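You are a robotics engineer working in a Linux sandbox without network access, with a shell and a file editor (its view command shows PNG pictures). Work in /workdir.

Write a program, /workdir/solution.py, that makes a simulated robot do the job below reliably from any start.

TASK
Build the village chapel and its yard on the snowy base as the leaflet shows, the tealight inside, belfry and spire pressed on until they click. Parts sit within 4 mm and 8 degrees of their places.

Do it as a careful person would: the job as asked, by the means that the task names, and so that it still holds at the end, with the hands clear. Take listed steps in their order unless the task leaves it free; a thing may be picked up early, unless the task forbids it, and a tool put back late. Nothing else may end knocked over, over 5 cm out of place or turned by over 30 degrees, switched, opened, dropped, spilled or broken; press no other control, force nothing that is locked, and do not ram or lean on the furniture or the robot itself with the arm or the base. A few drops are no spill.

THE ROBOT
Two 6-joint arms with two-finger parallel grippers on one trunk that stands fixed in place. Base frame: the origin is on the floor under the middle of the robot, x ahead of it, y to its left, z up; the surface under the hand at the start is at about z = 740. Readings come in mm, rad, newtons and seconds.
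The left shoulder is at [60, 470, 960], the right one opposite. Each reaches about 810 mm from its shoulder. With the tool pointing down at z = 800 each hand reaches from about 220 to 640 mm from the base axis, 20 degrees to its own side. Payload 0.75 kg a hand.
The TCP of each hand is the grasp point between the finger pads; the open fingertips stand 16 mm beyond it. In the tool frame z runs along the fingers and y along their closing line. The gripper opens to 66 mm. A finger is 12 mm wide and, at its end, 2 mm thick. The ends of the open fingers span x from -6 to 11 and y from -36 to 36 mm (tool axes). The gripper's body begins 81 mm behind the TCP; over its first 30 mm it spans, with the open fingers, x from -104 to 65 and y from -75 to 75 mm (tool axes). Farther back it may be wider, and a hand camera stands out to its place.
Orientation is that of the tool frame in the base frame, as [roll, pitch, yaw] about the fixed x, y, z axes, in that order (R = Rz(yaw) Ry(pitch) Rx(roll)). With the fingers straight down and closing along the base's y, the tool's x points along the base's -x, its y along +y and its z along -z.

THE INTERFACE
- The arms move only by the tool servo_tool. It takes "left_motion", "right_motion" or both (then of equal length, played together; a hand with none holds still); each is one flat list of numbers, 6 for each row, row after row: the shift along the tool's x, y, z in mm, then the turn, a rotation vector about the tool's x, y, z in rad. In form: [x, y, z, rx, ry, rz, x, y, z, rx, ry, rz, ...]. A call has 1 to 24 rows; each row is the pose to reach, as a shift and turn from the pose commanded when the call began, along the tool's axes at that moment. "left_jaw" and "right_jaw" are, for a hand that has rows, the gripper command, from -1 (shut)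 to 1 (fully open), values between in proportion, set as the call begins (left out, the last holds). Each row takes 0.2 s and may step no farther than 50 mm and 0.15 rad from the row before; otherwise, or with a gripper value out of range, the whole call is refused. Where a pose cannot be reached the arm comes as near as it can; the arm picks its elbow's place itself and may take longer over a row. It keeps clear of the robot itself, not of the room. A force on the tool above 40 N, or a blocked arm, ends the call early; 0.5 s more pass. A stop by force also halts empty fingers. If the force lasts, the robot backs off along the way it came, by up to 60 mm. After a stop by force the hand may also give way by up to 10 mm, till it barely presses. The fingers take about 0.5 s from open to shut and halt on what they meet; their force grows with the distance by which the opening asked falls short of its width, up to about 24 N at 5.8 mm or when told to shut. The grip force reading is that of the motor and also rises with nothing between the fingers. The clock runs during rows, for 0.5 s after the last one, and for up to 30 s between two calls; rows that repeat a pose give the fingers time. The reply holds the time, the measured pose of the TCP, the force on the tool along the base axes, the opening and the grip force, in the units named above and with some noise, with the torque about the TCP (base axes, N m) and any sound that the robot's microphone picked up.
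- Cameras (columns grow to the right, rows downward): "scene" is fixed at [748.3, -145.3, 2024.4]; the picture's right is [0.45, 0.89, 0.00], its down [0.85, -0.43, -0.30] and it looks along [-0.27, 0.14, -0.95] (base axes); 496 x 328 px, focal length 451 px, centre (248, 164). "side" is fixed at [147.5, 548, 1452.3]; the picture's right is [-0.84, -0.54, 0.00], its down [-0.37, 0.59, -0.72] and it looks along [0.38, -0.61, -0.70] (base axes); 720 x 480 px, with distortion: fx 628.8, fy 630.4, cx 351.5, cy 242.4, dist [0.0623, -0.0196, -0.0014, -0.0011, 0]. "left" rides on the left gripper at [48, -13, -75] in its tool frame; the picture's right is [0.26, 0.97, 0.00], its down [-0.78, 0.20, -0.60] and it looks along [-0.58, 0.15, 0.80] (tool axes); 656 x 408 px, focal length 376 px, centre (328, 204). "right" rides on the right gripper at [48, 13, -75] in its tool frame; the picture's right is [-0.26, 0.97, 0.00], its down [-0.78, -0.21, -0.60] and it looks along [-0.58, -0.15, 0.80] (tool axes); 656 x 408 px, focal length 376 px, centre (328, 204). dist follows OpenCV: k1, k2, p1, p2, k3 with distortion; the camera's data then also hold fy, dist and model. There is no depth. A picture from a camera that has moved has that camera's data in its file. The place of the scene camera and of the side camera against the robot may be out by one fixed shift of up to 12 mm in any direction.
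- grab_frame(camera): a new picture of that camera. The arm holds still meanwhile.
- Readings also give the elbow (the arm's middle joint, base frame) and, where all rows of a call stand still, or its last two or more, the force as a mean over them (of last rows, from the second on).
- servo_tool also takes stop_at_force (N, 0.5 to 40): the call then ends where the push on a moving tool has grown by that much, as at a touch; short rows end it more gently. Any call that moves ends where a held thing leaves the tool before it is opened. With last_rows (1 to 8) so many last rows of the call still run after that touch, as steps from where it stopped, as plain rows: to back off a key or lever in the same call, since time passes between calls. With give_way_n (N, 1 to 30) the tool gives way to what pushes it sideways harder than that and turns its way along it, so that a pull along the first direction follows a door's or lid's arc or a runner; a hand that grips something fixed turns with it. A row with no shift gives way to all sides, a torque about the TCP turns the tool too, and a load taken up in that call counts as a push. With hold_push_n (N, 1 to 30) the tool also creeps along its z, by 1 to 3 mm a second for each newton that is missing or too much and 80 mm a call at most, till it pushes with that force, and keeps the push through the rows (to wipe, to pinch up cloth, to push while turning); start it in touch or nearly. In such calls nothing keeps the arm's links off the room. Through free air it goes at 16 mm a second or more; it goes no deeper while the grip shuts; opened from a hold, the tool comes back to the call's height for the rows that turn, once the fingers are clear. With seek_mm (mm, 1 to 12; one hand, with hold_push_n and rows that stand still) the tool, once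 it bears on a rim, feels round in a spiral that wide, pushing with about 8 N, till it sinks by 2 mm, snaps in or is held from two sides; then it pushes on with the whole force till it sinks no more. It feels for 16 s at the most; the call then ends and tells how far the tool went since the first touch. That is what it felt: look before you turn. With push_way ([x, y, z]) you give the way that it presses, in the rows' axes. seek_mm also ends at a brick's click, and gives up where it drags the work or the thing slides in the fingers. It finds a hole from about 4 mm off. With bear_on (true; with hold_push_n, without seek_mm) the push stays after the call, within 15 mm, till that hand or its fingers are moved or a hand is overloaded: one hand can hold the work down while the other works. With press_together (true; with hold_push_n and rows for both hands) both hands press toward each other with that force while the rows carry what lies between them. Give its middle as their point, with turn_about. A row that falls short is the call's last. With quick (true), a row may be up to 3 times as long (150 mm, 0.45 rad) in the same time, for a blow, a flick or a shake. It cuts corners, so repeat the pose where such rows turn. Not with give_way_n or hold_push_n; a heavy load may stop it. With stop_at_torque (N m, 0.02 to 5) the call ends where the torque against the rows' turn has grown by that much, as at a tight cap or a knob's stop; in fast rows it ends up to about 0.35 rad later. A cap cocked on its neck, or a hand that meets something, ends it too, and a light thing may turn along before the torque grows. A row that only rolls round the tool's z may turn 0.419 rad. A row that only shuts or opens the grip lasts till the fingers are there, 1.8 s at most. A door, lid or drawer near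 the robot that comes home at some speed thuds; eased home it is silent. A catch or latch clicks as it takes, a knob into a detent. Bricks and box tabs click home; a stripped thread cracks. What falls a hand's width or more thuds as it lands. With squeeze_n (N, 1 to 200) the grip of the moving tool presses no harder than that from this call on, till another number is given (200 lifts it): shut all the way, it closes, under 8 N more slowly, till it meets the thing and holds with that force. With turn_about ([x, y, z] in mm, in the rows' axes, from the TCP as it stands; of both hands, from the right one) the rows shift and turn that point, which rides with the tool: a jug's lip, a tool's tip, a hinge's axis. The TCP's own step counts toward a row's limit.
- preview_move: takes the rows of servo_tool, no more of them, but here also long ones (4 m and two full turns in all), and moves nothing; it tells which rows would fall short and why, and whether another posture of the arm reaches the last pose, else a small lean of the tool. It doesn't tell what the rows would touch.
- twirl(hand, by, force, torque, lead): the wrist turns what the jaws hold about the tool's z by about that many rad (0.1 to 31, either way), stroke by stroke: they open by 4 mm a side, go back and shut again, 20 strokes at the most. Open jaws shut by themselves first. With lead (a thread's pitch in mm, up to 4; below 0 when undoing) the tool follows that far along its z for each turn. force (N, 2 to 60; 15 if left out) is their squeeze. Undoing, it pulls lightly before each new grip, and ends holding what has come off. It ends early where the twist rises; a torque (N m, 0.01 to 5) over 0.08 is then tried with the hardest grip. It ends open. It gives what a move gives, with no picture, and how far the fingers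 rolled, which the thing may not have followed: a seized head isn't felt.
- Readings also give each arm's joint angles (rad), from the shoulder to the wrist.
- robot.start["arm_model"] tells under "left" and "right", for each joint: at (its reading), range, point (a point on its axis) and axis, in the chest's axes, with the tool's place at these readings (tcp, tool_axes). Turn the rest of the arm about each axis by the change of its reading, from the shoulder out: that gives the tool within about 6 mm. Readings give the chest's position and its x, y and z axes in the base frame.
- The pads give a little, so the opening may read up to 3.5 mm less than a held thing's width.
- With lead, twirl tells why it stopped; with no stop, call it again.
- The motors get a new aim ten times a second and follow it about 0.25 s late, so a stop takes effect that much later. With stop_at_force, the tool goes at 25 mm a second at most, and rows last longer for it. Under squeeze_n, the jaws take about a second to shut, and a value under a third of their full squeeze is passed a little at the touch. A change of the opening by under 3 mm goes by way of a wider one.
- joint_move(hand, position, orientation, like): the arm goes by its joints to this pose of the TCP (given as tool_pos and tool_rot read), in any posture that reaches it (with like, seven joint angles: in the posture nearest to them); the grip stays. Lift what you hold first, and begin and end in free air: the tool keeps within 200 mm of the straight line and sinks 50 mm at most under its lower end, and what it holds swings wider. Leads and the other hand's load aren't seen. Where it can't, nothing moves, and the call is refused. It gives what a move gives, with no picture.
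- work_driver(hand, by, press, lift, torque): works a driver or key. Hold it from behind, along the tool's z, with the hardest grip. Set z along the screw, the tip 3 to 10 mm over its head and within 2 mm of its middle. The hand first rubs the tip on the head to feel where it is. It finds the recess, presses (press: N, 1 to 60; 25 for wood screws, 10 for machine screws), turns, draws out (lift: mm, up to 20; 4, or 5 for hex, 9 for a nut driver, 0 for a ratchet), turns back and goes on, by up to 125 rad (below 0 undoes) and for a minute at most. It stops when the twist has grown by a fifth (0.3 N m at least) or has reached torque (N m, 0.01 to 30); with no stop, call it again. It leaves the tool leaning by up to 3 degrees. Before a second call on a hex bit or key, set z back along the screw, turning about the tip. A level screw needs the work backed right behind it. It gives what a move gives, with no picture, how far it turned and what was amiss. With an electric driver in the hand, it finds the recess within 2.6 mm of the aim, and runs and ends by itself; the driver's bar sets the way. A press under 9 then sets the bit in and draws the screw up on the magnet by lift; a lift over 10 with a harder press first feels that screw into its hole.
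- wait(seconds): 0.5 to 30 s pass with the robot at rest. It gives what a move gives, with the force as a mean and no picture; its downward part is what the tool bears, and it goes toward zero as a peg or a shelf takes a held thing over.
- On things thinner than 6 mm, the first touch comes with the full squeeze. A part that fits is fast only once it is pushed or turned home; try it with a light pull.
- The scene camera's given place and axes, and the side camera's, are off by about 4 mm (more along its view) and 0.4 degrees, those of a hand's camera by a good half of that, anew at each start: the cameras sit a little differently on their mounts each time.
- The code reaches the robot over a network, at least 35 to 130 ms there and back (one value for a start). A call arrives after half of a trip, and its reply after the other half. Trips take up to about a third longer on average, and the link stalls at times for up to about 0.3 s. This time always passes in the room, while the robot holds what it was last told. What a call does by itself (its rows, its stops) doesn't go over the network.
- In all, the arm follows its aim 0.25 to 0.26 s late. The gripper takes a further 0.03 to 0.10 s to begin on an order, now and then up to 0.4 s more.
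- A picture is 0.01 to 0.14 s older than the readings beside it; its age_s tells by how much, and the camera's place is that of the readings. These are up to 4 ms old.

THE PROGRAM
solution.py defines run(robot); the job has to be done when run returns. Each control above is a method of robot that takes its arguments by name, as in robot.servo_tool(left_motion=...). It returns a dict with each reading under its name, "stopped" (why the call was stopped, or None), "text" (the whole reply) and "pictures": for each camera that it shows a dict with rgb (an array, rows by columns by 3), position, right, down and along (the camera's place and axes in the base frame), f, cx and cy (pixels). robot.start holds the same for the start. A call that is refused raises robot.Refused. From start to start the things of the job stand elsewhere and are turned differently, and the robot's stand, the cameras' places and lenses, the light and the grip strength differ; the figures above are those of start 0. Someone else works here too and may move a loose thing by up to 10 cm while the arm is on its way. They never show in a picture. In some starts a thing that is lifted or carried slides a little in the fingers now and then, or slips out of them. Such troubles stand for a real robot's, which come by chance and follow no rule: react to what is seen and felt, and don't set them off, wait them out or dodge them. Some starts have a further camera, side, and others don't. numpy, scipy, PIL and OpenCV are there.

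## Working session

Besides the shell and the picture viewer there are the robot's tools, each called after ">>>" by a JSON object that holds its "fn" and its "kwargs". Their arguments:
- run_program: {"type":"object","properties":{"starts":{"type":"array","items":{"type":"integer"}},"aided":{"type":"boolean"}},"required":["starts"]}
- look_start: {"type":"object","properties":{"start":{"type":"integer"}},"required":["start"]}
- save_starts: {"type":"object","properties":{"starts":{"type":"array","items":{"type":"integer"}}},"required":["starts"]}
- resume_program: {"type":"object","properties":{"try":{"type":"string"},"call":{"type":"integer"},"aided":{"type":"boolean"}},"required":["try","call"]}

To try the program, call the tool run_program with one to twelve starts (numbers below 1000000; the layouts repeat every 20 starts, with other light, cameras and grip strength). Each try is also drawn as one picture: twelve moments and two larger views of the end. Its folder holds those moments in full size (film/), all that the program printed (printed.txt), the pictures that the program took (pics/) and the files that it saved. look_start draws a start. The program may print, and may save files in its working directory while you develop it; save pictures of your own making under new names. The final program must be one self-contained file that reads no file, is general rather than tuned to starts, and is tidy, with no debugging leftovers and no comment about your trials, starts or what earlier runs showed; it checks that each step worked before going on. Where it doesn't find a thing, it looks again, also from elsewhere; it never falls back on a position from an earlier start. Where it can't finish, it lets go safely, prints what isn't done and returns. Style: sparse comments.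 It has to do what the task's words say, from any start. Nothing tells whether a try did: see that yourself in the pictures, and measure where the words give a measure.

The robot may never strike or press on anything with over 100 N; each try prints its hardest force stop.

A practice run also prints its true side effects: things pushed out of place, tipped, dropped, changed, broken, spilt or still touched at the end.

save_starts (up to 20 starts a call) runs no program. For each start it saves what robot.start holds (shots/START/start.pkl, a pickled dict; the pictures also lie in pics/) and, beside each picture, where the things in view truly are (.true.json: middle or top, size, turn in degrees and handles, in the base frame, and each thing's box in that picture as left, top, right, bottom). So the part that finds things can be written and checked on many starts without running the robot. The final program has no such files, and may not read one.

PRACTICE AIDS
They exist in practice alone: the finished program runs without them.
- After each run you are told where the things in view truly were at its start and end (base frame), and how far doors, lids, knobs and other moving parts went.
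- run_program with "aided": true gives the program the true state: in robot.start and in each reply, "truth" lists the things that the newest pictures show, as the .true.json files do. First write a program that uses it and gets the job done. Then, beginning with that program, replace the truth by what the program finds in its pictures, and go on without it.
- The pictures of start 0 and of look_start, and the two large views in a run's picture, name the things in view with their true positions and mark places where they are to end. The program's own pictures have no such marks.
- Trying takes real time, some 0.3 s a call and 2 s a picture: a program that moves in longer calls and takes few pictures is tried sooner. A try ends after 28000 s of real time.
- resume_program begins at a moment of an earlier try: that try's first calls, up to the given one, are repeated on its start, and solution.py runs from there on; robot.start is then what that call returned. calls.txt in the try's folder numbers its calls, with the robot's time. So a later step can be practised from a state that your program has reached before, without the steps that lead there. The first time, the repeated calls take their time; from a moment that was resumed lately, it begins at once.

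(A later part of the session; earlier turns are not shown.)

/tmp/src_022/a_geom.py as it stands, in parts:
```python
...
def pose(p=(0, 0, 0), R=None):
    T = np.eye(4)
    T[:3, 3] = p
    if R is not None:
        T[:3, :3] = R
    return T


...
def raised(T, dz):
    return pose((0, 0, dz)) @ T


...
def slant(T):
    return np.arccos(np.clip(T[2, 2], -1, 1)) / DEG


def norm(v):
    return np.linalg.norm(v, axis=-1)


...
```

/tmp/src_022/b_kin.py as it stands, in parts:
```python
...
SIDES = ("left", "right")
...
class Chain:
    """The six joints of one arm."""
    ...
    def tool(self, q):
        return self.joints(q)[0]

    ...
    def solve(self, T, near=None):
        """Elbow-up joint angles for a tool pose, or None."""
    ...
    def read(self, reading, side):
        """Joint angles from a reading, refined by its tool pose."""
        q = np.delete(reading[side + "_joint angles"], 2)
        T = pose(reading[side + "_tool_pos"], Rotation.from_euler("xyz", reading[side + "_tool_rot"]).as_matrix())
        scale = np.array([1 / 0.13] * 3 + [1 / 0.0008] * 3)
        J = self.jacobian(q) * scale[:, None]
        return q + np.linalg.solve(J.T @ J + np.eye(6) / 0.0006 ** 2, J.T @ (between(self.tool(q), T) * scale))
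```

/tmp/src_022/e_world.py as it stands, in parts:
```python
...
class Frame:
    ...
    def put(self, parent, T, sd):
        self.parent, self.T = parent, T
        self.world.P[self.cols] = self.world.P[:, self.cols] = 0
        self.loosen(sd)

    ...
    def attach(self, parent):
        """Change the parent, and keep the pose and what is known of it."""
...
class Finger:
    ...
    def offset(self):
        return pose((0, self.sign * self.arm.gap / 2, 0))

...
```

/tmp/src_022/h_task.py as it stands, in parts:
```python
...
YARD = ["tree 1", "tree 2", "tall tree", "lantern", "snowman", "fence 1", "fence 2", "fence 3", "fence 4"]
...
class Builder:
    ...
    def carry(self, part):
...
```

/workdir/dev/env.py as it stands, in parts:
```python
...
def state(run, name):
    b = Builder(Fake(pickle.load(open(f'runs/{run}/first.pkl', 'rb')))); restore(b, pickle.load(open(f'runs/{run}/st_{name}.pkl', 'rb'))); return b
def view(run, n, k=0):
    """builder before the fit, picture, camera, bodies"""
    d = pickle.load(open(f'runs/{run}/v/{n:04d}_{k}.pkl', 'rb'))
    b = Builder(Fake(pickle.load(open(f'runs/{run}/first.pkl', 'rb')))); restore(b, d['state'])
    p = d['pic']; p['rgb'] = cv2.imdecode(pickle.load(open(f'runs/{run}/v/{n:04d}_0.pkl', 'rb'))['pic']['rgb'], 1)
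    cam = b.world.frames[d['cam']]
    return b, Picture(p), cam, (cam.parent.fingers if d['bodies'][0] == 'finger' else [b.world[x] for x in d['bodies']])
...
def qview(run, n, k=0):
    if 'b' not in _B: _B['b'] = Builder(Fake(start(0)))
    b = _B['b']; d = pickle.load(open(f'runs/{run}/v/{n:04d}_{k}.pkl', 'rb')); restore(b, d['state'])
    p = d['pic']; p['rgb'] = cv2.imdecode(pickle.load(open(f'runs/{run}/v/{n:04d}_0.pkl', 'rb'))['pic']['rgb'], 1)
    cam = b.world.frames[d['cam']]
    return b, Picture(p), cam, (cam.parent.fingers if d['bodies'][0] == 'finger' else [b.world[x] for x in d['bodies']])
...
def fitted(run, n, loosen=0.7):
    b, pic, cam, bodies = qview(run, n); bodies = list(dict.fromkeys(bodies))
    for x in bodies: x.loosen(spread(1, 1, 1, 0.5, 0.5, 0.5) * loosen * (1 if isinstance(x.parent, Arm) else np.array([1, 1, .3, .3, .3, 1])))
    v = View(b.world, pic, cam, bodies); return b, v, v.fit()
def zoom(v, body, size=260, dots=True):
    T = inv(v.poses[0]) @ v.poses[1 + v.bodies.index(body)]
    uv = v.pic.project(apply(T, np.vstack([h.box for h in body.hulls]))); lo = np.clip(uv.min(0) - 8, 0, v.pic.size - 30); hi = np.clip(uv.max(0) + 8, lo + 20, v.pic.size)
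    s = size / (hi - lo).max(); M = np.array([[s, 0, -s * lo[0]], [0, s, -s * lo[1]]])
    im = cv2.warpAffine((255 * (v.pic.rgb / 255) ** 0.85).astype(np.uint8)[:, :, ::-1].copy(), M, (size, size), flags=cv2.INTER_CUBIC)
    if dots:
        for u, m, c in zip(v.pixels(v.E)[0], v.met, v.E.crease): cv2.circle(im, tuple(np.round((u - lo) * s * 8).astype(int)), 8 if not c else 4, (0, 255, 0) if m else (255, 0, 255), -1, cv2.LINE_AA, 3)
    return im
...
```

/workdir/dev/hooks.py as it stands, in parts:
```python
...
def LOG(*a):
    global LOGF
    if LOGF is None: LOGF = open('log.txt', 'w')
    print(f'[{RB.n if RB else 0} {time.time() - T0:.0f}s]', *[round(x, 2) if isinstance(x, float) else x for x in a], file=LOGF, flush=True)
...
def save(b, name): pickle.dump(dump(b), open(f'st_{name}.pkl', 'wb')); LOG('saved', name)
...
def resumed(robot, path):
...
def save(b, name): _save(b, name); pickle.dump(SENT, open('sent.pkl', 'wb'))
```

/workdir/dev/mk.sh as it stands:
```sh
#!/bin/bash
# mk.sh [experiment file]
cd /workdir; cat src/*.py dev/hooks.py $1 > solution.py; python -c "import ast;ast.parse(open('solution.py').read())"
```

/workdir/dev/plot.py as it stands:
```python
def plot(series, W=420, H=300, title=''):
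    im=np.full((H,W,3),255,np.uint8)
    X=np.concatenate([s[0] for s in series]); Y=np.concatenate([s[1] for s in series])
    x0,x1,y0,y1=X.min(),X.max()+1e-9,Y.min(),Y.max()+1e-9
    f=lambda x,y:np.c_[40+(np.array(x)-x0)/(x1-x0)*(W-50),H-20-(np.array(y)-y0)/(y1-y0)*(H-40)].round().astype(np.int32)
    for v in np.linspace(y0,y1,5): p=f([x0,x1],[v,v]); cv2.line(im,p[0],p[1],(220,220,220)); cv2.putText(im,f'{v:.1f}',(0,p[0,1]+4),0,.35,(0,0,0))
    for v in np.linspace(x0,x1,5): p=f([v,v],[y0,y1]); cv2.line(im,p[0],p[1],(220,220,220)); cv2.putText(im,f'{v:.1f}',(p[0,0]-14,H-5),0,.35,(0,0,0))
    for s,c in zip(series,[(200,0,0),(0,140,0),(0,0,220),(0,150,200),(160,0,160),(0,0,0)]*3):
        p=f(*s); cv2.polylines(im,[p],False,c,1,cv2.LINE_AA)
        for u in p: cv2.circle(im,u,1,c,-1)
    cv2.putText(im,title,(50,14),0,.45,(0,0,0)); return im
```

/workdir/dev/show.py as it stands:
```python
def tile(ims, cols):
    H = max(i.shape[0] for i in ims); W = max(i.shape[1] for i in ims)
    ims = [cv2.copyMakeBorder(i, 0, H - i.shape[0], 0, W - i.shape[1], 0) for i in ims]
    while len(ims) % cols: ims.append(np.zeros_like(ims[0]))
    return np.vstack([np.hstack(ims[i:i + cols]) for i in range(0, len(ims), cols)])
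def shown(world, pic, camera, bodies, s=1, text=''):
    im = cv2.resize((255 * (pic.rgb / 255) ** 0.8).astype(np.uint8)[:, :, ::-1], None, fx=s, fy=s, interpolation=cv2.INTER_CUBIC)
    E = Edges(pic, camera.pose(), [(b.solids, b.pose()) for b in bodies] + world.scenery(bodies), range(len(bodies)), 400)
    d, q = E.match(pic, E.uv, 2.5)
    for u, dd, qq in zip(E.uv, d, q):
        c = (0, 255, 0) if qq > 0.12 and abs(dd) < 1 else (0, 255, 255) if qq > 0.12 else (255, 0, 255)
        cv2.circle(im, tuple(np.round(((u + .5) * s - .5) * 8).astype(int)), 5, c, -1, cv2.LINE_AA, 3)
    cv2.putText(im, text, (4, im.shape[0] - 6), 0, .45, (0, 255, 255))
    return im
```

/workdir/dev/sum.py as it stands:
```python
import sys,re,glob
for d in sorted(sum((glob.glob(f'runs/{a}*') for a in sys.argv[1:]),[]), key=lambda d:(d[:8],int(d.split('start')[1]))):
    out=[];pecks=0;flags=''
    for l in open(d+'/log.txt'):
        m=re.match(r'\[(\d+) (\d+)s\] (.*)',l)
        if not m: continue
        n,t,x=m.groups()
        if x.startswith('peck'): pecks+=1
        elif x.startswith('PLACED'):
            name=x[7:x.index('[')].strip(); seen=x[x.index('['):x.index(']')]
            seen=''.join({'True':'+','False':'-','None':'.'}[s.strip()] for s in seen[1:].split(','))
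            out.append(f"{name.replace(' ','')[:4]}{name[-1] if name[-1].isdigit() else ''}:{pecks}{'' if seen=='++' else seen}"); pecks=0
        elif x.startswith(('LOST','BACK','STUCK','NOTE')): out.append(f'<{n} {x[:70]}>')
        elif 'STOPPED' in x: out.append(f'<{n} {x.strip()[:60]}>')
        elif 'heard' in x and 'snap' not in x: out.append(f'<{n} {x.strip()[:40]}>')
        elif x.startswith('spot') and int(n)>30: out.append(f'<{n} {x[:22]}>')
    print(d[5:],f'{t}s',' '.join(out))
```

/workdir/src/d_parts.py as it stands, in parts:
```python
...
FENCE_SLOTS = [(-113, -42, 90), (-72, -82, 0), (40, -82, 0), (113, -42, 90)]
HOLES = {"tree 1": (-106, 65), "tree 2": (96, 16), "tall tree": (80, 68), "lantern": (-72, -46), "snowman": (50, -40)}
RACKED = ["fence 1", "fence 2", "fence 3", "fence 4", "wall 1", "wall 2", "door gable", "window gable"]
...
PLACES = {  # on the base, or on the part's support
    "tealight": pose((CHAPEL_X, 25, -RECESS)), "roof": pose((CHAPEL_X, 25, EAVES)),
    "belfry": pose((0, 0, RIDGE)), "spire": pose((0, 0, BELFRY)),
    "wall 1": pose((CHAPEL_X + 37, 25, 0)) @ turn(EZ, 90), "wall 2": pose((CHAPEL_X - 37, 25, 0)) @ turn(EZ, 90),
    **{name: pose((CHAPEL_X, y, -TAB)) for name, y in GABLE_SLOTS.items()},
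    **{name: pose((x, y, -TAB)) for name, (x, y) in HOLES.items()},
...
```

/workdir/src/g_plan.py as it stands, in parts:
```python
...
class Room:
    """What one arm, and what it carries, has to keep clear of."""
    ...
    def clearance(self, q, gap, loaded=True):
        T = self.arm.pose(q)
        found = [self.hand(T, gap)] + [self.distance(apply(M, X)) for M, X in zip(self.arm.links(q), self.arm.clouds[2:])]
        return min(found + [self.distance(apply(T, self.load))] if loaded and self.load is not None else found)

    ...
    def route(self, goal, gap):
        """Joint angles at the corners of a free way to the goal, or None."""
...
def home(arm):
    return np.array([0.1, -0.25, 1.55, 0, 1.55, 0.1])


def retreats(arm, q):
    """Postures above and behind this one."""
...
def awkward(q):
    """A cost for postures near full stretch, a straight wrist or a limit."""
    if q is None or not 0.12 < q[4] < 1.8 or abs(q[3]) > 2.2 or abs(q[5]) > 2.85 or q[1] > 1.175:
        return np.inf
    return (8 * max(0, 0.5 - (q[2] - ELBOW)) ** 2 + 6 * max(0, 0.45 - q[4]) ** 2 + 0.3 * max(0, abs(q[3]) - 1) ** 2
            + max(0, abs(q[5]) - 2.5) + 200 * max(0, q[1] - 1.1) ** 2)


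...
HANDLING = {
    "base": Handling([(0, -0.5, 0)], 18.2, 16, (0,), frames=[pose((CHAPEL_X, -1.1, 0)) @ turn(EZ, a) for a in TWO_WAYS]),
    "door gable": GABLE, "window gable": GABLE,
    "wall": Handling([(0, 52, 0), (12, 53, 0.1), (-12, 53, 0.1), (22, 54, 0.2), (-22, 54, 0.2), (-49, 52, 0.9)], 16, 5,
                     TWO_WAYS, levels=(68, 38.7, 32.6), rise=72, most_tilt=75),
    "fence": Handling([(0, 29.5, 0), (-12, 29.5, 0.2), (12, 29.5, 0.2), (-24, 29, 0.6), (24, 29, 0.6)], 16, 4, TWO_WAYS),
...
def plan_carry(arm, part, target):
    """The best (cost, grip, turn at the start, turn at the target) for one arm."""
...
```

```bash
cd /workdir; python - <<'EOF'
exec(open('dev/env.py').read())
ims=[]
for run,n in [('023_start14',463),('023_start14',465),('023_start14',469),('023_start18',337),('023_start18',339),('023_start18',343)]:
    b,v,sh=fitted(run,n); ims.append(zoom(v,v.bodies[0],420,False))
cv2.imwrite('view/m.png',tile(ims,3))
EOF
```

```text
(no output)
```

View /workdir/view/m.png

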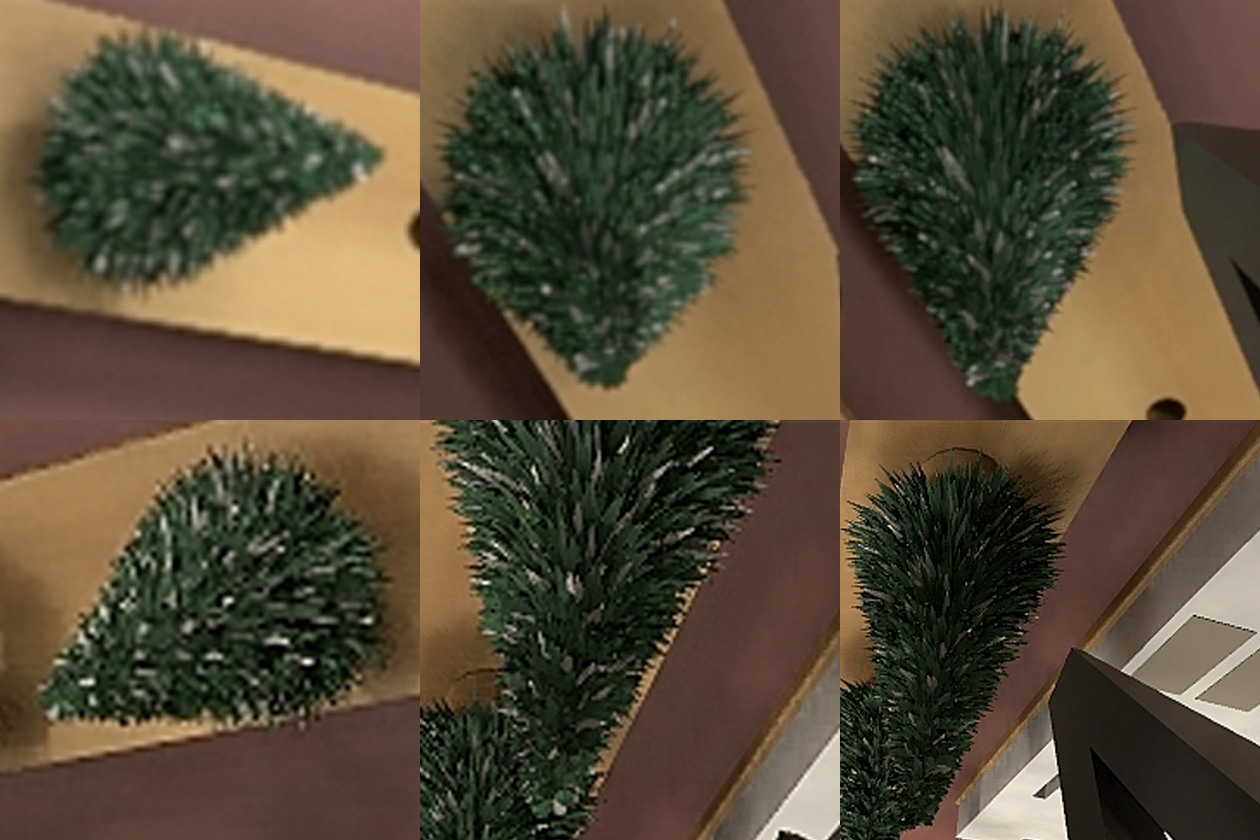

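```bash
cd /workdir; awk '/^\[(11[0-9]) /' runs/023_start16/log.txt | cut -c1-220; echo ------; awk '/^\[(18[1-9]) /' runs/023_start17/log.txt | cut -c1-220; echo -----; awk '/^\[(16[4-9]|17[0-9]|18[0-3]) /' runs/023_start10/log.txt | cut -c1-220
```

```text
[112 167s]   view 111_0 right door gable:108/146 base:214/220 |u| 1.0 moved [-1.71 -0.22  0.01 -0.11  0.93  0.12]
[112 167s]   view 112_0 left door gable:31/37 base:122/122 |u| 1.7 moved [ 0.67 -0.24 -0.25 -0.12 -0.3  -0.31]
[112 167s] seated [-0.74  0.45  1.34 -0.32  0.51  0.23]
[114 169s]   move left True at [468.5  -1.3 889.4] miss [ 1.2  -1.69  0.24] dq [ -0.  12. -24.   2.  11.   2.] F [-0.7  0.8 -2.6] gap 19.8
[115 170s]   view 115_0 right door gable:121/145 base:214/220 |u| 1.1 moved [-0.35 -0.22 -0.26 -0.43 -0.6  -0.19]
[116 171s]   view 116_0 left door gable:35/48 base:119/120 |u| 1.2 moved [-0.24  0.17 -0.01  0.22  0.23  0.2 ]
[116 171s] PLACED door gable [True, True] [-0.34  0.02 -0.34 -0.25 -0.38 -0.1 ]
[116 171s] BACK the right arm has no free way back
[117 172s]   move left True at [469.3  -1.6 921.9] miss [ 0.77 -0.3   3.07] dq [-1. -1. -8.  0.  4.  1.] F [-1.9  1.2 -2.9] gap 19.8
[118 175s]   move right True at [ 389.  -433.7 1156.2] miss [-1.58  0.21  2.96] dq [ 1. -7. -2.  0.  2.  3.] F [-0.6  1.  -3.9] gap 66.0
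[118 175s] STUCK there is no free way to the place of the door gable
[118 175s] saved end
------
[183 259s]   view 182_0 right wall 1:161/170 base:103/103 |u| 0.6 moved [-0.04  0.05 -0.07 -0.03  0.04 -0.05]
[183 259s]   view 183_0 left wall 1:3/9 base:70/72 |u| 1.3 moved [-0.15  0.06 -0.15 -0.01  0.05  0.14]
[183 259s] seated [-0.09 -0.23 -0.32 -0.11  0.19  0.31]
[185 261s]   move left True at [456.9 -15.1 850.8] miss [-0.04 -0.29 -0.45] dq [ 0.  3. -4.  1.  2. -2.] F [-0.8  0.7 -2.8] gap 15.8
[186 262s]   view 186_0 right wall 1:165/172 base:131/131 |u| 0.6 moved [-0.08 -0.09 -0.58 -0.26 -0.04  0.06]
[187 263s]   view 187_0 left wall 1:10/12 base:41/41 |u| 1.2 moved [ 0.01 -0.44  0.07  0.22  0.05  0.1 ]
[187 263s] PLACED wall 1 [True, True] [-0.13 -0.15 -0.44 -0.07 -0.    0.16]
[187 264s] BACK the right arm has no free way back
[188 266s]   move left True at [455.7 -14.8 939.8] miss [-1.15  0.2  -3.37] dq [  0. -13.  35.   1. -21.  10.] F [-5.3  7.  -1.6] gap 15.8
[189 268s]   move right True at [ 382.2 -437.3 1156.7] miss [-1.08  0.45  3.46] dq [-1. -7. -4.  5.  0. -5.] F [3.9 1.2 2. ] gap 65.8
[189 268s] STUCK there is no free way to the place of the wall
[189 268s] saved end
-----
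[164 240s]   move left True at [473.  -24.7 846. ] miss [ 0.34 -0.51 -4.41] dq [  0.  15. -14.   0.   5.  -2.] F [ 0.2  0.5 -2.5] gap 16.2
[165 241s]   view 165_0 right wall 1:142/146 base:188/190 |u| 1.0 moved [-0.27 -0.25 -1.4  -0.02  0.    0.03]
[166 242s]   view 166_0 left wall 1:3/15 base:40/40 |u| 0.9 moved [-0.13  0.07 -0.15 -0.07  0.09  0.1 ]
[166 242s]   view 166_1 left base:40/40 |u| 0.8 moved [-0.12 -0.14 -0.22 -0.05  0.03  0.  ]
[166 242s] PLACED wall 1 [True, False] [-0.21 -0.18 -1.33 -0.02  0.    0.03]
[167 245s]   move right True at [ 385.7 -433.4 1155.7] miss [0.07 0.66 3.85] dq [ -1.  -1. -11.   5.   5.  -4.] F [3.5 0.6 1.7] gap 66.2
[167 245s] saved wall_1
[167 245s] PLAN wall 2 left 2.0 [0, 0] [22.  0. 54.] 25.0
[168 248s]   move left True at [497.5 177.4 854. ] miss [1.07 0.21 1.27] dq [-1. -3.  1. -1. -4. -4.] F [ 4.7 -3.4 -2.4] gap 16.2
[170 250s]   view 170_0 left wall 2:138/159 rack:57/57 |u| 0.9 moved [-1.07  0.32  0.07  0.17  0.05  0.15]
[170 250s] PLAN wall 2 left 1.97 [0, 0] [22.  0. 54.] 25.0
[171 254s]   move left True at [526.2 187.3 847.3] miss [-1.67  2.44  1.06] dq [-1. -8.  8. -7.  4.  4.] F [ 1.3 -1.   1.4] gap 15.9
[172 255s]   view 172_0 left wall 2:37/43 rack:36/36 |u| 0.7 moved [ 0.41 -0.16 -0.22 -0.06 -0.01 -0.09]
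[173 256s]   move left True at [528.  184.6 822. ] miss [ 0.22  0.02 -1.19] dq [ 0.  3. -3. -2.  0. -1.] F [0.5 0.3 2.6] gap 15.9
[174 257s]   move left True at [528.5 184.4 820.4] miss [ 0.71 -0.19  0.19] dq [ 0.  1. -3. -2. -0. -0.] F [ 1.5 -0.6  1.8] gap 15.9
[175 257s]   move left True at [528.9 184.4 811.8] miss [ 1.08 -0.16  0.56] dq [ 1.  0. -4. -4. -1.  9.] F [1.2 1.1 1.5] gap 15.9
[176 258s]   view 176_0 left wall 2:45/53 |u| 0.7 moved [ 0.05  0.27 -0.04 -0.01  0.03 -0.09]
[178 261s]   move left True at [529.9 182.9 824.6] miss [ 1.09 -1.23 -0.89] dq [ 2.  4. -4. -1. -5.  2.] F [ 0.6  0.4 -3.1] gap 3.9
[179 262s]   move left True at [530.3 182.3 845.6] miss [ 0.37 -0.66 -1.02] dq [ 0.  5. -6.  1.  2. -1.] F [ 0.6  0.1 -2.5] gap 3.9
[179 262s] BACK there is no free way to the place of the wall
[180 264s]   move left True at [530.1 182.8 917.9] miss [-0.2   0.57  0.4 ] dq [-0. -1. -0. -3.  3.  3.] F [ 0.1  0.  -2.5] gap 3.9
[181 266s]   move left True at [528.5 184.  845.9] miss [-0.31 -0.1  -0.66] dq [  2.  -4.   9.  -3. -11.   4.] F [ 1.8 -0.9  1.6] gap 3.9
[182 266s]   view 182_0 left wall 2:30/42 rack:32/32 |u| 0.9 moved [-0.39  0.63  0.15 -0.07  0.37  0.42]
[183 267s]   move left True at [528.6 183.9 831.2] miss [ 0.54 -0.15 -0.37] dq [-0. -0.  2.  2. -6. -4.] F [ 1.5 -0.1  2.5] gap 3.9
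```

```bash
cd /workdir; python - <<'EOF'
exec(open('dev/env.py').read())
b,pic,cam,bodies=view('023_start10',176); w=b.world; arm=b.left; part=w['wall 2']
part.attach(arm); arm.q=arm.solve(raised(arm.pose(),36)); arm.now=None; arm.gap=4
seat=b.seat(part,0)
for dz in (0,40,72,84,90,97,110):
    q=arm.solve(seat.tool(dz)); print(dz,q,awkward(q), None if q is None else Room(arm).clearance(q,4))
for run,n in (('023_start16',116),('023_start17',187)):
    b,pic,cam,bodies=view(run,n); arm=b.right; room=Room(arm)
    print(run,arm.q,arm.pose()[:3,3],b.left.pose()[:3,3],room.clearance(arm.q,66), Room(arm,alone=True).clearance(arm.q,66))
    print([ (arm.pose(q)[:3,3].round(),round(float(room.clearance(q,66)),1)) for q in retreats(arm,arm.q)])
    print(Room(b.left).route(home(b.left),20) is not None)
EOF
```

```text
0 [ 0.82  1.07  0.65 -0.37  1.12  0.86] 0.01915887442277837 -2.116211
40 [ 0.82  1.04  0.57 -0.35  1.22  0.82] 0.12727803535593943 -1.9561768
72 [ 0.82  1.05  0.45 -0.34  1.33  0.78] 0.498565292881885 1.7225952
84 [ 0.82  1.07  0.36 -0.34  1.39  0.76] 0.8936910888442949 9.697876
90 None inf None
97 None inf None
110 None inf None
023_start16 [ 0.66  0.66  1.71  1.26  0.51 -1.29] [429.4  -60.07 800.44] [468.5   -1.24 889.4 ] 13.918823 13.918823
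[(array([429., -60., 825.]), 13.4), (array([429., -60., 860.]), -11.0), (array([419., -71., 910.]), -5.3), (array([403., -90., 970.]), 28.0), (array([ 369., -127., 1030.]), 28.0), (array([ 342., -157.,  920.]), 28.0), (array([ 423., -108.,  861.]), 28.0)]
True
023_start17 [ 0.47  0.87  0.97  0.73  1.18 -1.72] [522.57 -87.01 868.76] [456.89 -15.13 850.77] 17.726562 28.0
[(array([523., -87., 894.]), 10.6), (array([523., -87., 929.]), 18.9), (array([511., -97., 979.]), 28.0), (array([ 492., -113., 1039.]), 28.0), (array([ 453., -144., 1099.]), 28.0), (array([ 422., -170.,  989.]), 28.0), (array([ 531., -129.,  934.]), 28.0)]
True
```

```bash
cd /workdir; grep -h "saved" runs/023_start{9,14,15,18}/log.txt | grep -E "spire|tree_1"; python - <<'EOF'
exec(open('dev/env.py').read())
for z,op in ((42,40),(25,46),(23,46)):
    HANDLING['tree'].pads=[(0,z,0)]; HANDLING['tree'].opening=op
    HANDLING['tall tree'].pads=[(0,56 if z==42 else z-2,0)]; HANDLING['tall tree'].opening=op+6
    for s in (9,14,18,19,13):
        b=state(f'023_start{s}','spire'); out=[]
        for name in ('tree 1','tree 2','tall tree'):
            p=b.world[name]; r=[plan_carry(a,p,b.seat(p).pose()) for a in b.arms]; i=int(r[1][0]<r[0][0]); r=r[i]
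            out.append(f'{name} {"lr"[i]} {r[0]:.2f} '+(f'{180-slant(r[1]):.0f}' if len(r)>1 else ''))
            p.put(b.base,PLACES[name],np.zeros(6))
        print(z,s,out)
EOF
```

```text
[333 482s] saved spire
[368 538s] saved tree_1
[420 594s] saved spire
[460 654s] saved tree_1
[384 554s] saved spire
[419 608s] saved tree_1
[334 472s] saved spire
42 9 ['tree 1 l 0.58 0', 'tree 2 r 0.29 0', 'tall tree r 0.50 15']
42 14 ['tree 1 l 0.75 30', 'tree 2 r 0.29 0', 'tall tree r 0.53 15']
42 18 ['tree 1 l 0.71 30', 'tree 2 r 0.30 0', 'tall tree r 0.47 10']
42 19 ['tree 1 l 0.64 25', 'tree 2 r 0.39 15', 'tall tree r 0.54 20']
42 13 ['tree 1 l 0.65 25', 'tree 2 r 0.29 0', 'tall tree r 0.50 15']
25 9 ['tree 1 l 0.96 10', 'tree 2 r 0.77 0', 'tall tree r 1.62 15']
25 14 ['tree 1 l 1.19 25', 'tree 2 r 0.77 0', 'tall tree r 1.62 15']
25 18 ['tree 1 l 1.12 20', 'tree 2 r 0.77 0', 'tall tree r 1.56 20']
25 19 ['tree 1 l 1.00 20', 'tree 2 r 0.86 10', 'tall tree r 2.72 25']
25 13 ['tree 1 l 1.08 25', 'tree 2 r 0.77 0', 'tall tree r 1.59 30']
23 9 ['tree 1 l 1.08 0', 'tree 2 r 0.96 0', 'tall tree r 1.90 15']
23 14 ['tree 1 l 1.34 20', 'tree 2 r 0.96 0', 'tall tree r 1.90 15']
23 18 ['tree 1 l 1.34 20', 'tree 2 r 0.96 0', 'tall tree r 1.76 25']
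23 19 ['tree 1 l 1.25 20', 'tree 2 r 1.04 5', 'tall tree r 2.42 25']
23 13 ['tree 1 l 1.34 15', 'tree 2 r 0.96 0', 'tall tree r 1.83 30']
```

```bash
cd /workdir; cat >> dev/hooks.py <<'EOF'
def resumed_any(robot, pattern):
    """pick the saved state whose arms stand as they do now"""
    import glob
    qs = [Chain(s).read(robot.start, s) for s in SIDES]; best = (9, None)
    for f in glob.glob('/workdir/runs/' + pattern):
        d = pickle.load(open(f, 'rb')); A = [x['q'] for x in d['frames'] if 'q' in x]
        best = min(best, (norm(A[0] - qs[0]) + norm(A[1] - qs[1]), f))
    print('resumed', best)
    return resumed(robot, best[1][len('/workdir/runs/'):])
EOF
cat > dev/x2.py <<'EOF'
def dev(robot):
    b = resumed_any(robot, '023_*/st_[st][pr][ie]*.pkl')
    HANDLING['tree'].pads=[(0,24,0)]; HANDLING['tree'].opening=46; HANDLING['tree'].width=30
    HANDLING['tall tree'].pads=[(0,23,0)]; HANDLING['tall tree'].opening=52; HANDLING['tall tree'].width=36
    try:
        for name in YARD[:3]:
            if b.world[name].parent is not b.base: b.carry(b.world[name]); save(b, name.replace(' ', '_'))
    except Stuck as e:
        print('STUCK', e); LOG('STUCK', e)
EOF
dev/mk.sh dev/x2.py
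```

```text
(no output)
```

>>> {"fn": "resume_program", "kwargs": {"try": "023_start18", "call": 334}}

```text
start 18: the program ran to its end; ended at 665 s after 124 calls; force stops 0; side effects: none; picture: runs/024_start18/film.png
truly, at the start (base frame, mm): snowy base middle [534.0, -34.0, 750.0], turned -94.0 degrees; battery tealight middle [341.0, -288.0, 761.0], turned -84.0 degrees; door gable middle [588.0, 203.0, 804.0], turned -92.0 degrees; window gable middle [627.0, 202.0, 804.0], turned -92.0 degrees; chapel wall middle [510.0, 205.0, 778.0], turned -92.0 degrees; chapel wall middle [549.0, 204.0, 778.0], turned -92.0 degrees; snowy roof middle [573.0, -248.0, 784.0], turned -90.0 degrees; picket fence middle [354.0, 209.0, 766.0], turned -92.0 degrees; picket fence middle [393.0, 208.0, 766.0], turned -92.0 degrees; picket fence middle [432.0, 207.0, 766.0], turned -92.0 degrees; picket fence middle [471.0, 206.0, 766.0], turned -92.0 degrees; snowman middle [363.0, 98.0, 776.0], turned -94.0 degrees; brush tree middle [359.0, 38.0, 781.0], turned -94.0 degrees; brush tree middle [354.0, -22.0, 781.0], turned -94.0 degrees; street lantern middle [349.0, -82.0, 790.0], turned -94.0 degrees; tall brush tree middle [345.0, -142.0, 796.0], turned -94.0 degrees
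truly, at the end (base frame, mm): snowy base middle [498.0, -18.0, 750.0], turned -95.0 degrees; battery tealight middle [525.0, 0.0, 770.0], turned 176.0 degrees; door gable middle [488.0, 3.0, 807.0], turned -95.0 degrees; window gable middle [562.0, -3.0, 807.0], turned -94.0 degrees; chapel wall middle [522.0, -37.0, 792.0], turned -5.0 degrees; chapel wall middle [528.0, 37.0, 792.0], turned -5.0 degrees; snowy roof middle [526.0, 0.0, 849.0], turned -95.0 degrees; picket fence middle [353.0, 209.0, 766.0], turned -91.0 degrees; picket fence middle [392.0, 208.0, 766.0], turned -91.0 degrees; picket fence middle [431.0, 207.0, 766.0], turned -91.0 degrees; picket fence middle [470.0, 206.0, 766.0], turned -91.0 degrees; snowman middle [363.0, 96.0, 777.0], turned -95.0 degrees; brush tree middle [571.0, 82.0, 784.0], turned 175.0 degrees; brush tree middle [506.0, -115.0, 784.0], turned 116.0 degrees; street lantern middle [349.0, -83.0, 790.0], turned -95.0 degrees; tall brush tree middle [559.0, -103.0, 799.0], turned -140.0 degrees
resumed (np.float64(0.0009536760271491394), '/workdir/runs/023_start18/st_spire.pkl')
```

>>> {"fn": "resume_program", "kwargs": {"try": "023_start14", "call": 460}}

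```text
start 14: the program ran to its end; ended at 764 s after 100 calls; force stops 0; side effects: none; picture: runs/025_start14/film.png
truly, at the start (base frame, mm): snowy base middle [545.0, -8.0, 750.0], turned -94.0 degrees; battery tealight middle [351.0, -257.0, 761.0], turned -89.0 degrees; door gable middle [592.0, 216.0, 804.0], turned -91.0 degrees; window gable middle [631.0, 215.0, 804.0], turned -91.0 degrees; chapel wall middle [514.0, 218.0, 778.0], turned -91.0 degrees; chapel wall middle [553.0, 217.0, 778.0], turned -91.0 degrees; snowy roof middle [567.0, -235.0, 784.0], turned -84.0 degrees; picket fence middle [358.0, 221.0, 766.0], turned -91.0 degrees; picket fence middle [397.0, 220.0, 766.0], turned -91.0 degrees; picket fence middle [436.0, 219.0, 766.0], turned -91.0 degrees; picket fence middle [475.0, 219.0, 766.0], turned -91.0 degrees; snowman middle [351.0, 50.0, 776.0], turned -91.0 degrees; brush tree middle [350.0, -10.0, 781.0], turned -91.0 degrees; brush tree middle [350.0, -70.0, 781.0], turned -91.0 degrees; street lantern middle [349.0, -130.0, 790.0], turned -91.0 degrees; tall brush tree middle [349.0, -190.0, 796.0], turned -91.0 degrees
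truly, at the end (base frame, mm): snowy base middle [506.0, 0.0, 750.0], turned -94.0 degrees; battery tealight middle [532.0, 19.0, 770.0], turned -153.0 degrees; door gable middle [495.0, 21.0, 807.0], turned -93.0 degrees; window gable middle [569.0, 16.0, 807.0], turned -94.0 degrees; chapel wall middle [530.0, -18.0, 792.0], turned -4.0 degrees; chapel wall middle [534.0, 55.0, 792.0], turned -4.0 degrees; snowy roof middle [533.0, 19.0, 850.0], turned -94.0 degrees; picket fence middle [357.0, 221.0, 766.0], turned -91.0 degrees; picket fence middle [396.0, 220.0, 766.0], turned -91.0 degrees; picket fence middle [435.0, 219.0, 766.0], turned -91.0 degrees; picket fence middle [474.0, 219.0, 766.0], turned -91.0 degrees; snowman middle [349.0, 49.0, 777.0], turned -91.0 degrees; brush tree middle [578.0, 101.0, 784.0], turned -93.0 degrees; brush tree middle [515.0, -97.0, 784.0], turned 131.0 degrees; street lantern middle [347.0, -131.0, 790.0], turned -91.0 degrees; tall brush tree middle [568.0, -84.0, 799.0], turned -169.0 degrees
resumed (np.float64(0.0009248945279182142), '/workdir/runs/023_start14/st_tree_1.pkl')
```

```bash
cd /workdir; python dev/sum.py 024 025; for r in 024_start18 025_start14; do grep -E "PLAN|move|seated|PLACED" runs/$r/log.txt | awk '/PLAN/{print; next} /move/{g=$NF; if (g<40) printf "%s ", g; next} {print}' | cut -c1-250; done
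```

```text
024_start18 406s tree1:2 tree2:1 tall:1
025_start14 422s tree2:1 tall:9
[334 265s] PLAN tree 1 left 1.2 [15, 15] [ 0.  0. 24.] 20.0
-0.09] [337 271s] PLAN tree 1 left 1.2 [105, 15] [ 0.  0. 24.] 20.0
0.08] 27.8 27.8 27.6 0.45] 27.6 0.03] 27.6 -0.01] -0.05] 27.6 27.6 0.01] 27.6 27.6 27.6 -0.01] 0.15] 0.11] [367 306s] seated [-0.88  0.69  3.06 -0.43  0.55 -0.01]
27.6 0.19] 27.6 0.12] 0.03] 27.6 27.6 0.04] 27.6 27.6 27.6 0.02] 0.02] -0.13] [383 327s] seated [-0.97  1.18  1.81  0.35  0.21  0.19]
-0.01] [387 330s] PLACED tree 1 [True, True] [ 0.13  0.2  -0.22 -0.21  0.03  0.  ]
[389 334s] PLAN tree 2 right 0.86 [165, 0] [ 0.  0. 24.] 0.0
-0.14] [393 340s] PLAN tree 2 right 0.86 [150, 0] [ 0.  0. 24.] 0.0
0.01] 28.2 28.2 28.2 28.2 0.02] 28.2 -0.01] 28.2 28.2 28.2 28.2 0.03] [419 365s] seated [-0.4  -0.29 -0.59 -0.41 -0.04  0.37]
0.03] [423 368s] PLACED tree 2 [True, True] [-0.04  0.32 -0.36  0.22  0.13  0.  ]
[424 370s] PLAN tall tree right 1.54 [180, 195] [ 0.  0. 23.] 20.0
-0.12] [426 373s] PLAN tall tree right 1.54 [240, 195] [ 0.  0. 23.] 20.0
0.19] 0.02] 36.1 36.1 36.1 0.01] 36.1 0.04] 36.1 36.1 36.1 36.1 0.02] -0.03] [452 399s] seated [-0.4  -0.15  0.42 -0.13  0.51  0.06]
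-0.01] -0.02] [456 403s] PLACED tall tree [True, True] [-0.07  0.   -0.18 -0.14  0.02 -0.  ]
[460 325s] PLAN tree 2 right 0.86 [15, 15] [ 0.  0. 24.] 0.0
-0.06] [463 330s] PLAN tree 2 right 0.86 [165, 30] [ 0.  0. 24.] 0.0
27.4 27.4 27.4 -0.01] 27.4 -0.04] 27.4 -0.01] 27.4 27.4 27.4 0.01] -0.01] [488 352s] seated [ 0.47 -0.28  0.35 -0.33 -0.48 -0.11]
0.07] -0.03] [492 355s] PLACED tree 2 [True, True] [ 0.13 -0.05 -0.01  0.09  0.12 -0.  ]
[493 357s] PLAN tall tree right 1.72 [15, 150] [ 0.  0. 23.] 15.0
-0.04] [495 360s] PLAN tall tree right 1.72 [225, 150] [ 0.  0. 23.] 15.0
0.01] 0.02] 35.2 35.2 34.9 0.06] 0.12] 0.14] 34.9 0.01] 35.0 -0.01] 0.02] 35.3 35.3 35.3 35.3 35.3 -0.01] -0.05] 35.3 35.3 35.3 35.3 35.3 35.3 -0.01] -0.05] 35.3 35.3 35.3 -0.02] 35.3 35.3 35.3 0.03] 0.04] -0.01] [538 401s] seated [-2.4  -1.14  3.54 
35.3 -0.11] 35.3 -0.03] 0.04] 0.01] 35.3 35.3 35.3 35.3 -0.03] 35.3 35.3 35.3 0.05] 0.02] 0.01] [555 417s] seated [-1.64 -0.96  1.17 -0.41  0.59  0.19]
0.13] 0.05] [559 420s] PLACED tall tree [True, True] [-0.08 -0.22 -0.27  0.2  -0.02  0.  ]
```

```bash
cd /workdir; awk '/^\[(34[5-9]|35[0-9]|36[0-7]) /' runs/024_start18/log.txt | cut -c1-200
```

```text
[346 278s]   move left True at [348.2  26.6 792.1] miss [-0.5  -0.34 -0.25] dq [-0. -0.  0.  5. -2. -1.] F [-0.3  0.  -3.6] gap 27.8
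[347 279s]   move left True at [347.5  27.5 813.6] miss [-0.73  0.88 -0.49] dq [ 0. -2.  5.  0. -1.  5.] F [-0.3  1.2 -3.7] gap 27.8
[350 287s]   move left True at [567.9  82.1 819.8] miss [ 3.22 -0.22  2.6 ] dq [ -4.   3. -12.   5.   0.  -5.] F [-2.1  1.1  1.6] gap 27.6
[351 287s]   view 351_0 left tree 1:36/50 base:11/11 |u| 2.2 moved [ 1.45 -0.58  0.71 -1.53  2.08  0.45]
[352 288s]   move left True at [565.5  83.5 798. ] miss [-2.    1.4  -3.32] dq [  0.  -9.  28.  -0. -16.  -7.] F [ 2.4 -0.7  1.5] gap 27.6
[354 293s]   move right True at [435.   71.1 817. ] miss [-0.79 -1.22 -8.23] dq [-1. 13. -2.  6. -0. -1.] F [-3.4 -7.   2.8] gap 66.0
[355 294s]   view 355_0 right tree 1:36/62 base:186/188 |u| 1.2 moved [ 0.49 -0.54 -0.06 -0.1   0.04  0.03]
[356 295s]   move left True at [565.4  83.3 794.7] miss [-2.01  1.39 -2.89] dq [-0. -2. 13.  0. -2. -3.] F [-7.6  5.3  0.3] gap 27.6
[358 296s]   view 357_0 right tree 1:44/67 base:183/183 |u| 1.3 moved [-0.    0.27 -0.1   0.31  0.06 -0.01]
[358 297s]   view 358_0 left tree 1:33/44 base:9/10 |u| 0.7 moved [ 0.12 -0.13  0.01 -0.04 -0.25 -0.05]
[359 298s]   move left True at [566.8  82.1 793.8] miss [-0.63  0.33 -0.37] dq [ 2.  2. -4. -7.  6.  2.] F [-6.4  4.6  0.4] gap 27.6
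[359 298s] peck 0 [ 0.7  -0.5  12.08 -0.42 -0.05 -0.21]
[360 299s]   move left True at [566.2  82.1 786.9] miss [-1.28  0.36 -1.75] dq [-0. -3. 13.  4. -7. -5.] F [ 1.  -0.9  1.3] gap 27.6
[361 300s]   view 361_0 right tree 1:31/58 base:176/178 |u| 1.8 moved [ 0.13 -0.19  0.08  0.08  0.03  0.01]
[362 301s]   move left True at [567.8  80.7 784.3] miss [ 0.38 -1.13  5.05] dq [ 0. -7. -3.  3.  5. -1.] F [-8.7  4.6  6.6] gap 27.6
[362 301s] seat [-0.57  1.26  2.59  0.28  0.17 -0.11] [-8.7  4.6  6.6] 
[363 302s]   move left True at [567.9  80.7 784.1] miss [ 0.49 -1.18  7.4 ] dq [  0. -11.  -3.   2.   8.  -1.] F [-7.4  5.2  9.7] gap 27.6
[363 302s] seat [-0.71  1.3   2.44  0.29  0.25 -0.19] [-7.4  5.2  9.7] 
[364 303s]   move left True at [568.   80.6 784. ] miss [ 0.6  -1.28 10.29] dq [ -0. -15.  -3.   3.  12.   1.] F [-6.5  5.8 11.6] gap 27.6
[364 303s] seat [-0.82  1.43  2.34  0.37  0.22 -0.13] [-6.5  5.8 11.6] 
[367 305s]   view 366_0 right tree 1:30/53 base:161/165 |u| 2.9 moved [-0.37  0.12  0.    0.8   0.13 -0.01]
[367 306s]   view 367_0 left tree 1:35/50 base:8/22 |u| 1.4 moved [-0.21 -0.07 -0.14 -1.15  0.44  0.15]
[367 306s]   view 367_1 left tree 1:34/49 |u| 1.1 moved [-0.13 -0.38 -0.08 -1.5   0.25  0.11]
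[367 306s] seated [-0.88  0.69  3.06 -0.43  0.55 -0.01]
```

```bash
cd /workdir; python - <<'EOF'
exec(open('dev/env.py').read())
ims=[]
for run,n in [('024_start18',366),('024_start18',382),('024_start18',386),('025_start14',537),('025_start14',554),('025_start14',558)]:
    try:
        b,pic,cam,bodies=qview(run,n)
    except Exception as e:
        n+=1; b,pic,cam,bodies=qview(run,n)
    im=cv2.imread(sorted(glob.glob(f'runs/{run}/v/{n:04d}_*.jpg'))[0]); ims.append(im)
cv2.imwrite('view/m.png',tile(ims,2))
EOF
```

```text
(no output)
```

View /workdir/view/m.png

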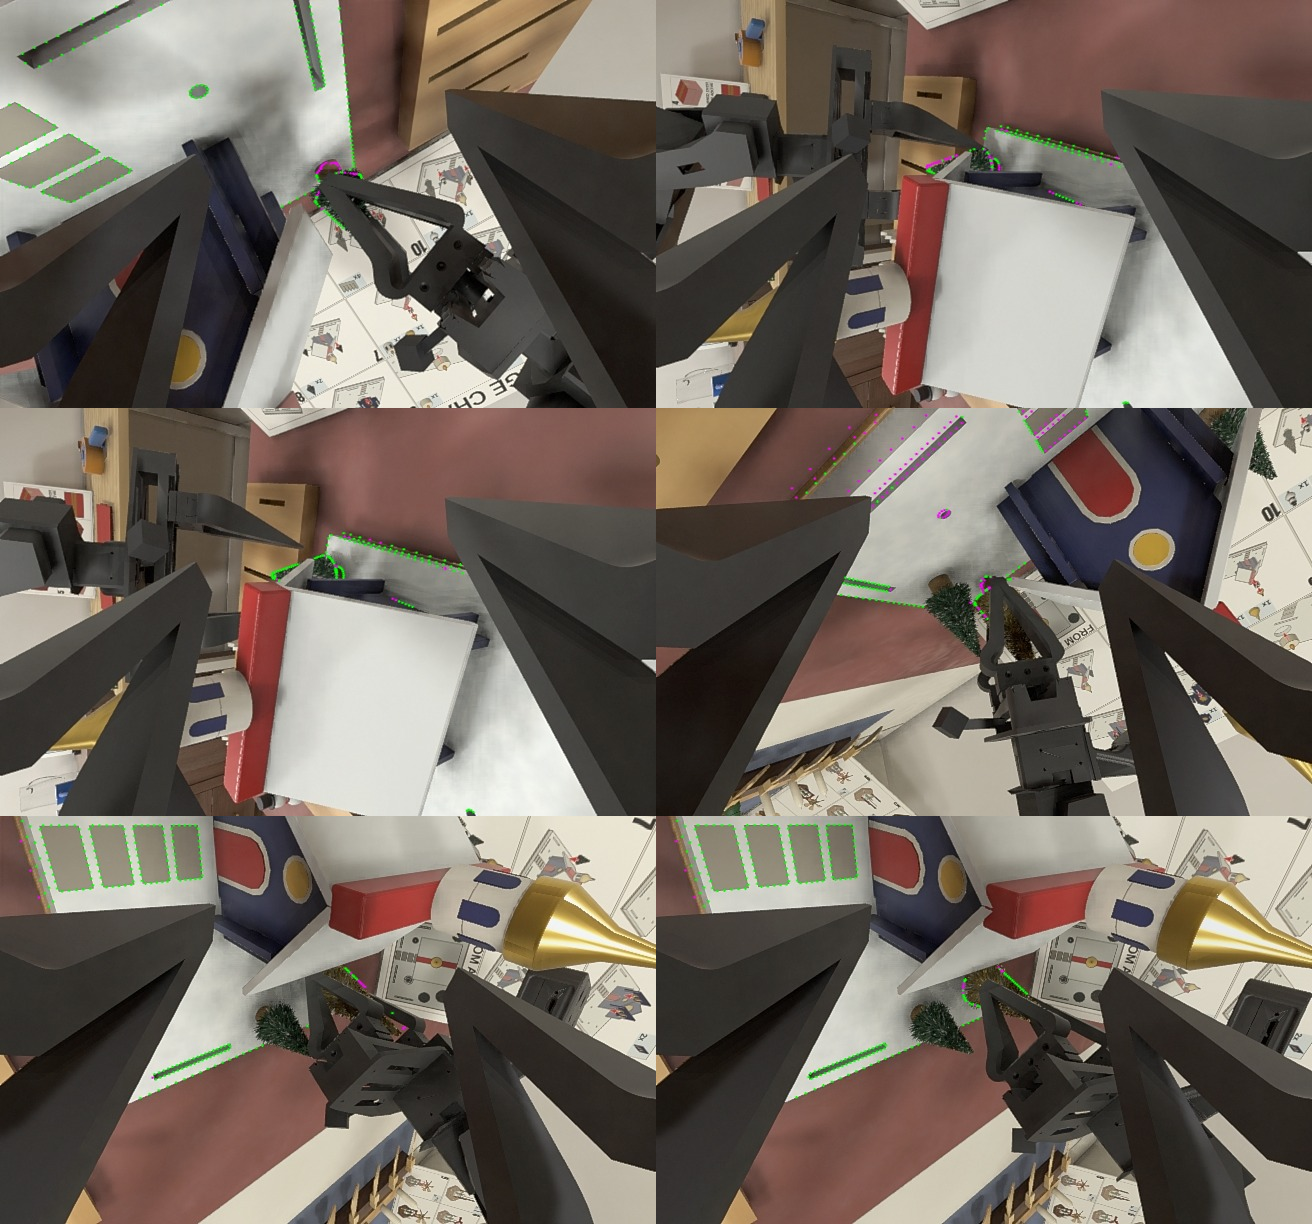

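```bash
cd /workdir; python - <<'EOF'
exec(open('dev/env.py').read())
for s in (8,9,11,12,13,14,15,18,19):
    out=[]
    for st in ('roof','belfry','spire','tall_tree'):
        try: b=state(f'023_start{s}',st)
        except Exception: continue
        out.append(str((b.seat(b.world['roof']).offset()*[1,1,1,57,57,57]).round(1)[[0,1,2,5]]))
    print(s,*out)
EOF
grep -A22 "PLAN roof" runs/023_start8/log.txt | tail -5 | cut -c1-200;  awk '/PLAN roof/{f=1} f&&/seat|PLACED|view/{print} /PLACED roof/{exit}' runs/023_start8/log.txt | cut -c1-200
```

```text
8 [-0.3  0.5 -0.8  0. ] [-0.3  0.8 -0.9  0. ] [-0.2  0.8 -0.9  0. ] [-0.2  0.9 -0.9  0. ]
9 [ 0.  -0.  -0.7  0. ] [ 0.1  0.2 -0.7  0. ] [ 0.1  0.3 -0.8 -0. ] [ 0.1  0.3 -0.7 -0. ]
11 [-0.2  0.6 -0.8 -0. ] [-0.2  0.8 -0.8  0.1] [-0.2  0.8 -0.8  0.1] [-0.2  0.8 -0.7  0.1]
12 [-0.   1.8 -0.7  0.4] [ 0.2  2.  -0.7  0.4] [ 0.1  2.  -0.8  0.4] [ 0.1  2.  -0.8  0.4]
13 [-0.  -0.1 -0.9  0. ] [-0.1  0.  -0.9 -0. ] [-0.1  0.1 -0.9 -0. ] [-0.1  0.1 -0.9 -0. ]
14 [-1.3  0.4  0.8 -0.4] [-1.4  0.3  0.5 -0.6] [-1.4  0.3  0.5 -0.6]
15 [ 0.3  1.  -0.9  0.4] [ 0.3  0.9 -0.9  0.4] [ 0.3  0.9 -0.9  0.4] [ 0.3  0.9 -0.9  0.4]
18 [ 0.6  1.  -0.6 -0.1] [ 0.6  1.  -0.5 -0.1] [ 0.6  1.  -0.5 -0.1]
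19 [ 0.6  0.8 -0.5 -0.2] [ 0.6  1.1 -0.7 -0.2] [ 0.6  1.1 -0.8 -0.2] [ 0.4  1.1 -0.7 -0.2]
[268 385s]   view 267_0 left roof:124/171 base:96/98 |u| 1.2 moved [ 0.89 -0.63  0.18 -0.31 -0.81 -0.49]
[268 386s]   view 268_0 right roof:98/119 base:34/34 |u| 2.0 moved [-1.32  0.09  0.12  0.06  1.01  0.73]
[268 386s] seated [-0.92  1.75  0.36  0.56  0.53  0.14]
[270 388s]   move right True at [486.2 -11.2 922.1] miss [-0.06  0.1   2.4 ] dq [ 0. -6.  4. -1. -3.  3.] F [-1.  -1.3 -3.3] gap 32.2
[271 390s]   view 271_0 left roof:117/156 base:86/89 |u| 1.4 moved [-0.3   0.46 -0.34 -0.36 -1.05 -0.48]
[249 355s]   view 249_0 right roof:156/161 |u| 0.7 moved [ 0.05 -0.4  -0.11 -0.05  0.1  -0.03]
[251 358s]   view 251_0 right roof:142/146 |u| 1.0 moved [-0.12 -0.1  -0.37 -0.15  0.03  0.02]
[255 362s]   view 255_0 right roof:118/157 |u| 0.9 moved [ 0.08  0.3   0.07 -0.1  -0.   -0.03]
[260 371s]   view 260_0 right roof:115/129 base:5/5 |u| 0.9 moved [-0.96 -0.51 -0.03 -0.1   0.18  0.34]
[263 378s]   view 263_0 left roof:109/171 base:143/145 |u| 2.3 moved [-0.5   0.56 -0.93  0.18 -0.54 -0.06]
[264 382s] seat [ 0.3   1.2   3.21  0.38  0.24 -0.25] [1.1 1.8 1.2] 
[265 383s] seat [-0.59  1.9   0.31  0.7   0.28 -0.05] [1.8 3.  4.1] 
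[268 385s]   view 267_0 left roof:124/171 base:96/98 |u| 1.2 moved [ 0.89 -0.63  0.18 -0.31 -0.81 -0.49]
[268 386s]   view 268_0 right roof:98/119 base:34/34 |u| 2.0 moved [-1.32  0.09  0.12  0.06  1.01  0.73]
[268 386s] seated [-0.92  1.75  0.36  0.56  0.53  0.14]
[271 390s]   view 271_0 left roof:117/156 base:86/89 |u| 1.4 moved [-0.3   0.46 -0.34 -0.36 -1.05 -0.48]
[272 391s]   view 272_0 right roof:126/141 base:31/31 |u| 2.4 moved [ 0.12 -0.27 -0.67  0.04  0.81  0.56]
[272 391s] PLACED roof [True, True] [-0.33  0.55 -0.83 -0.26 -0.24  0.02]
```

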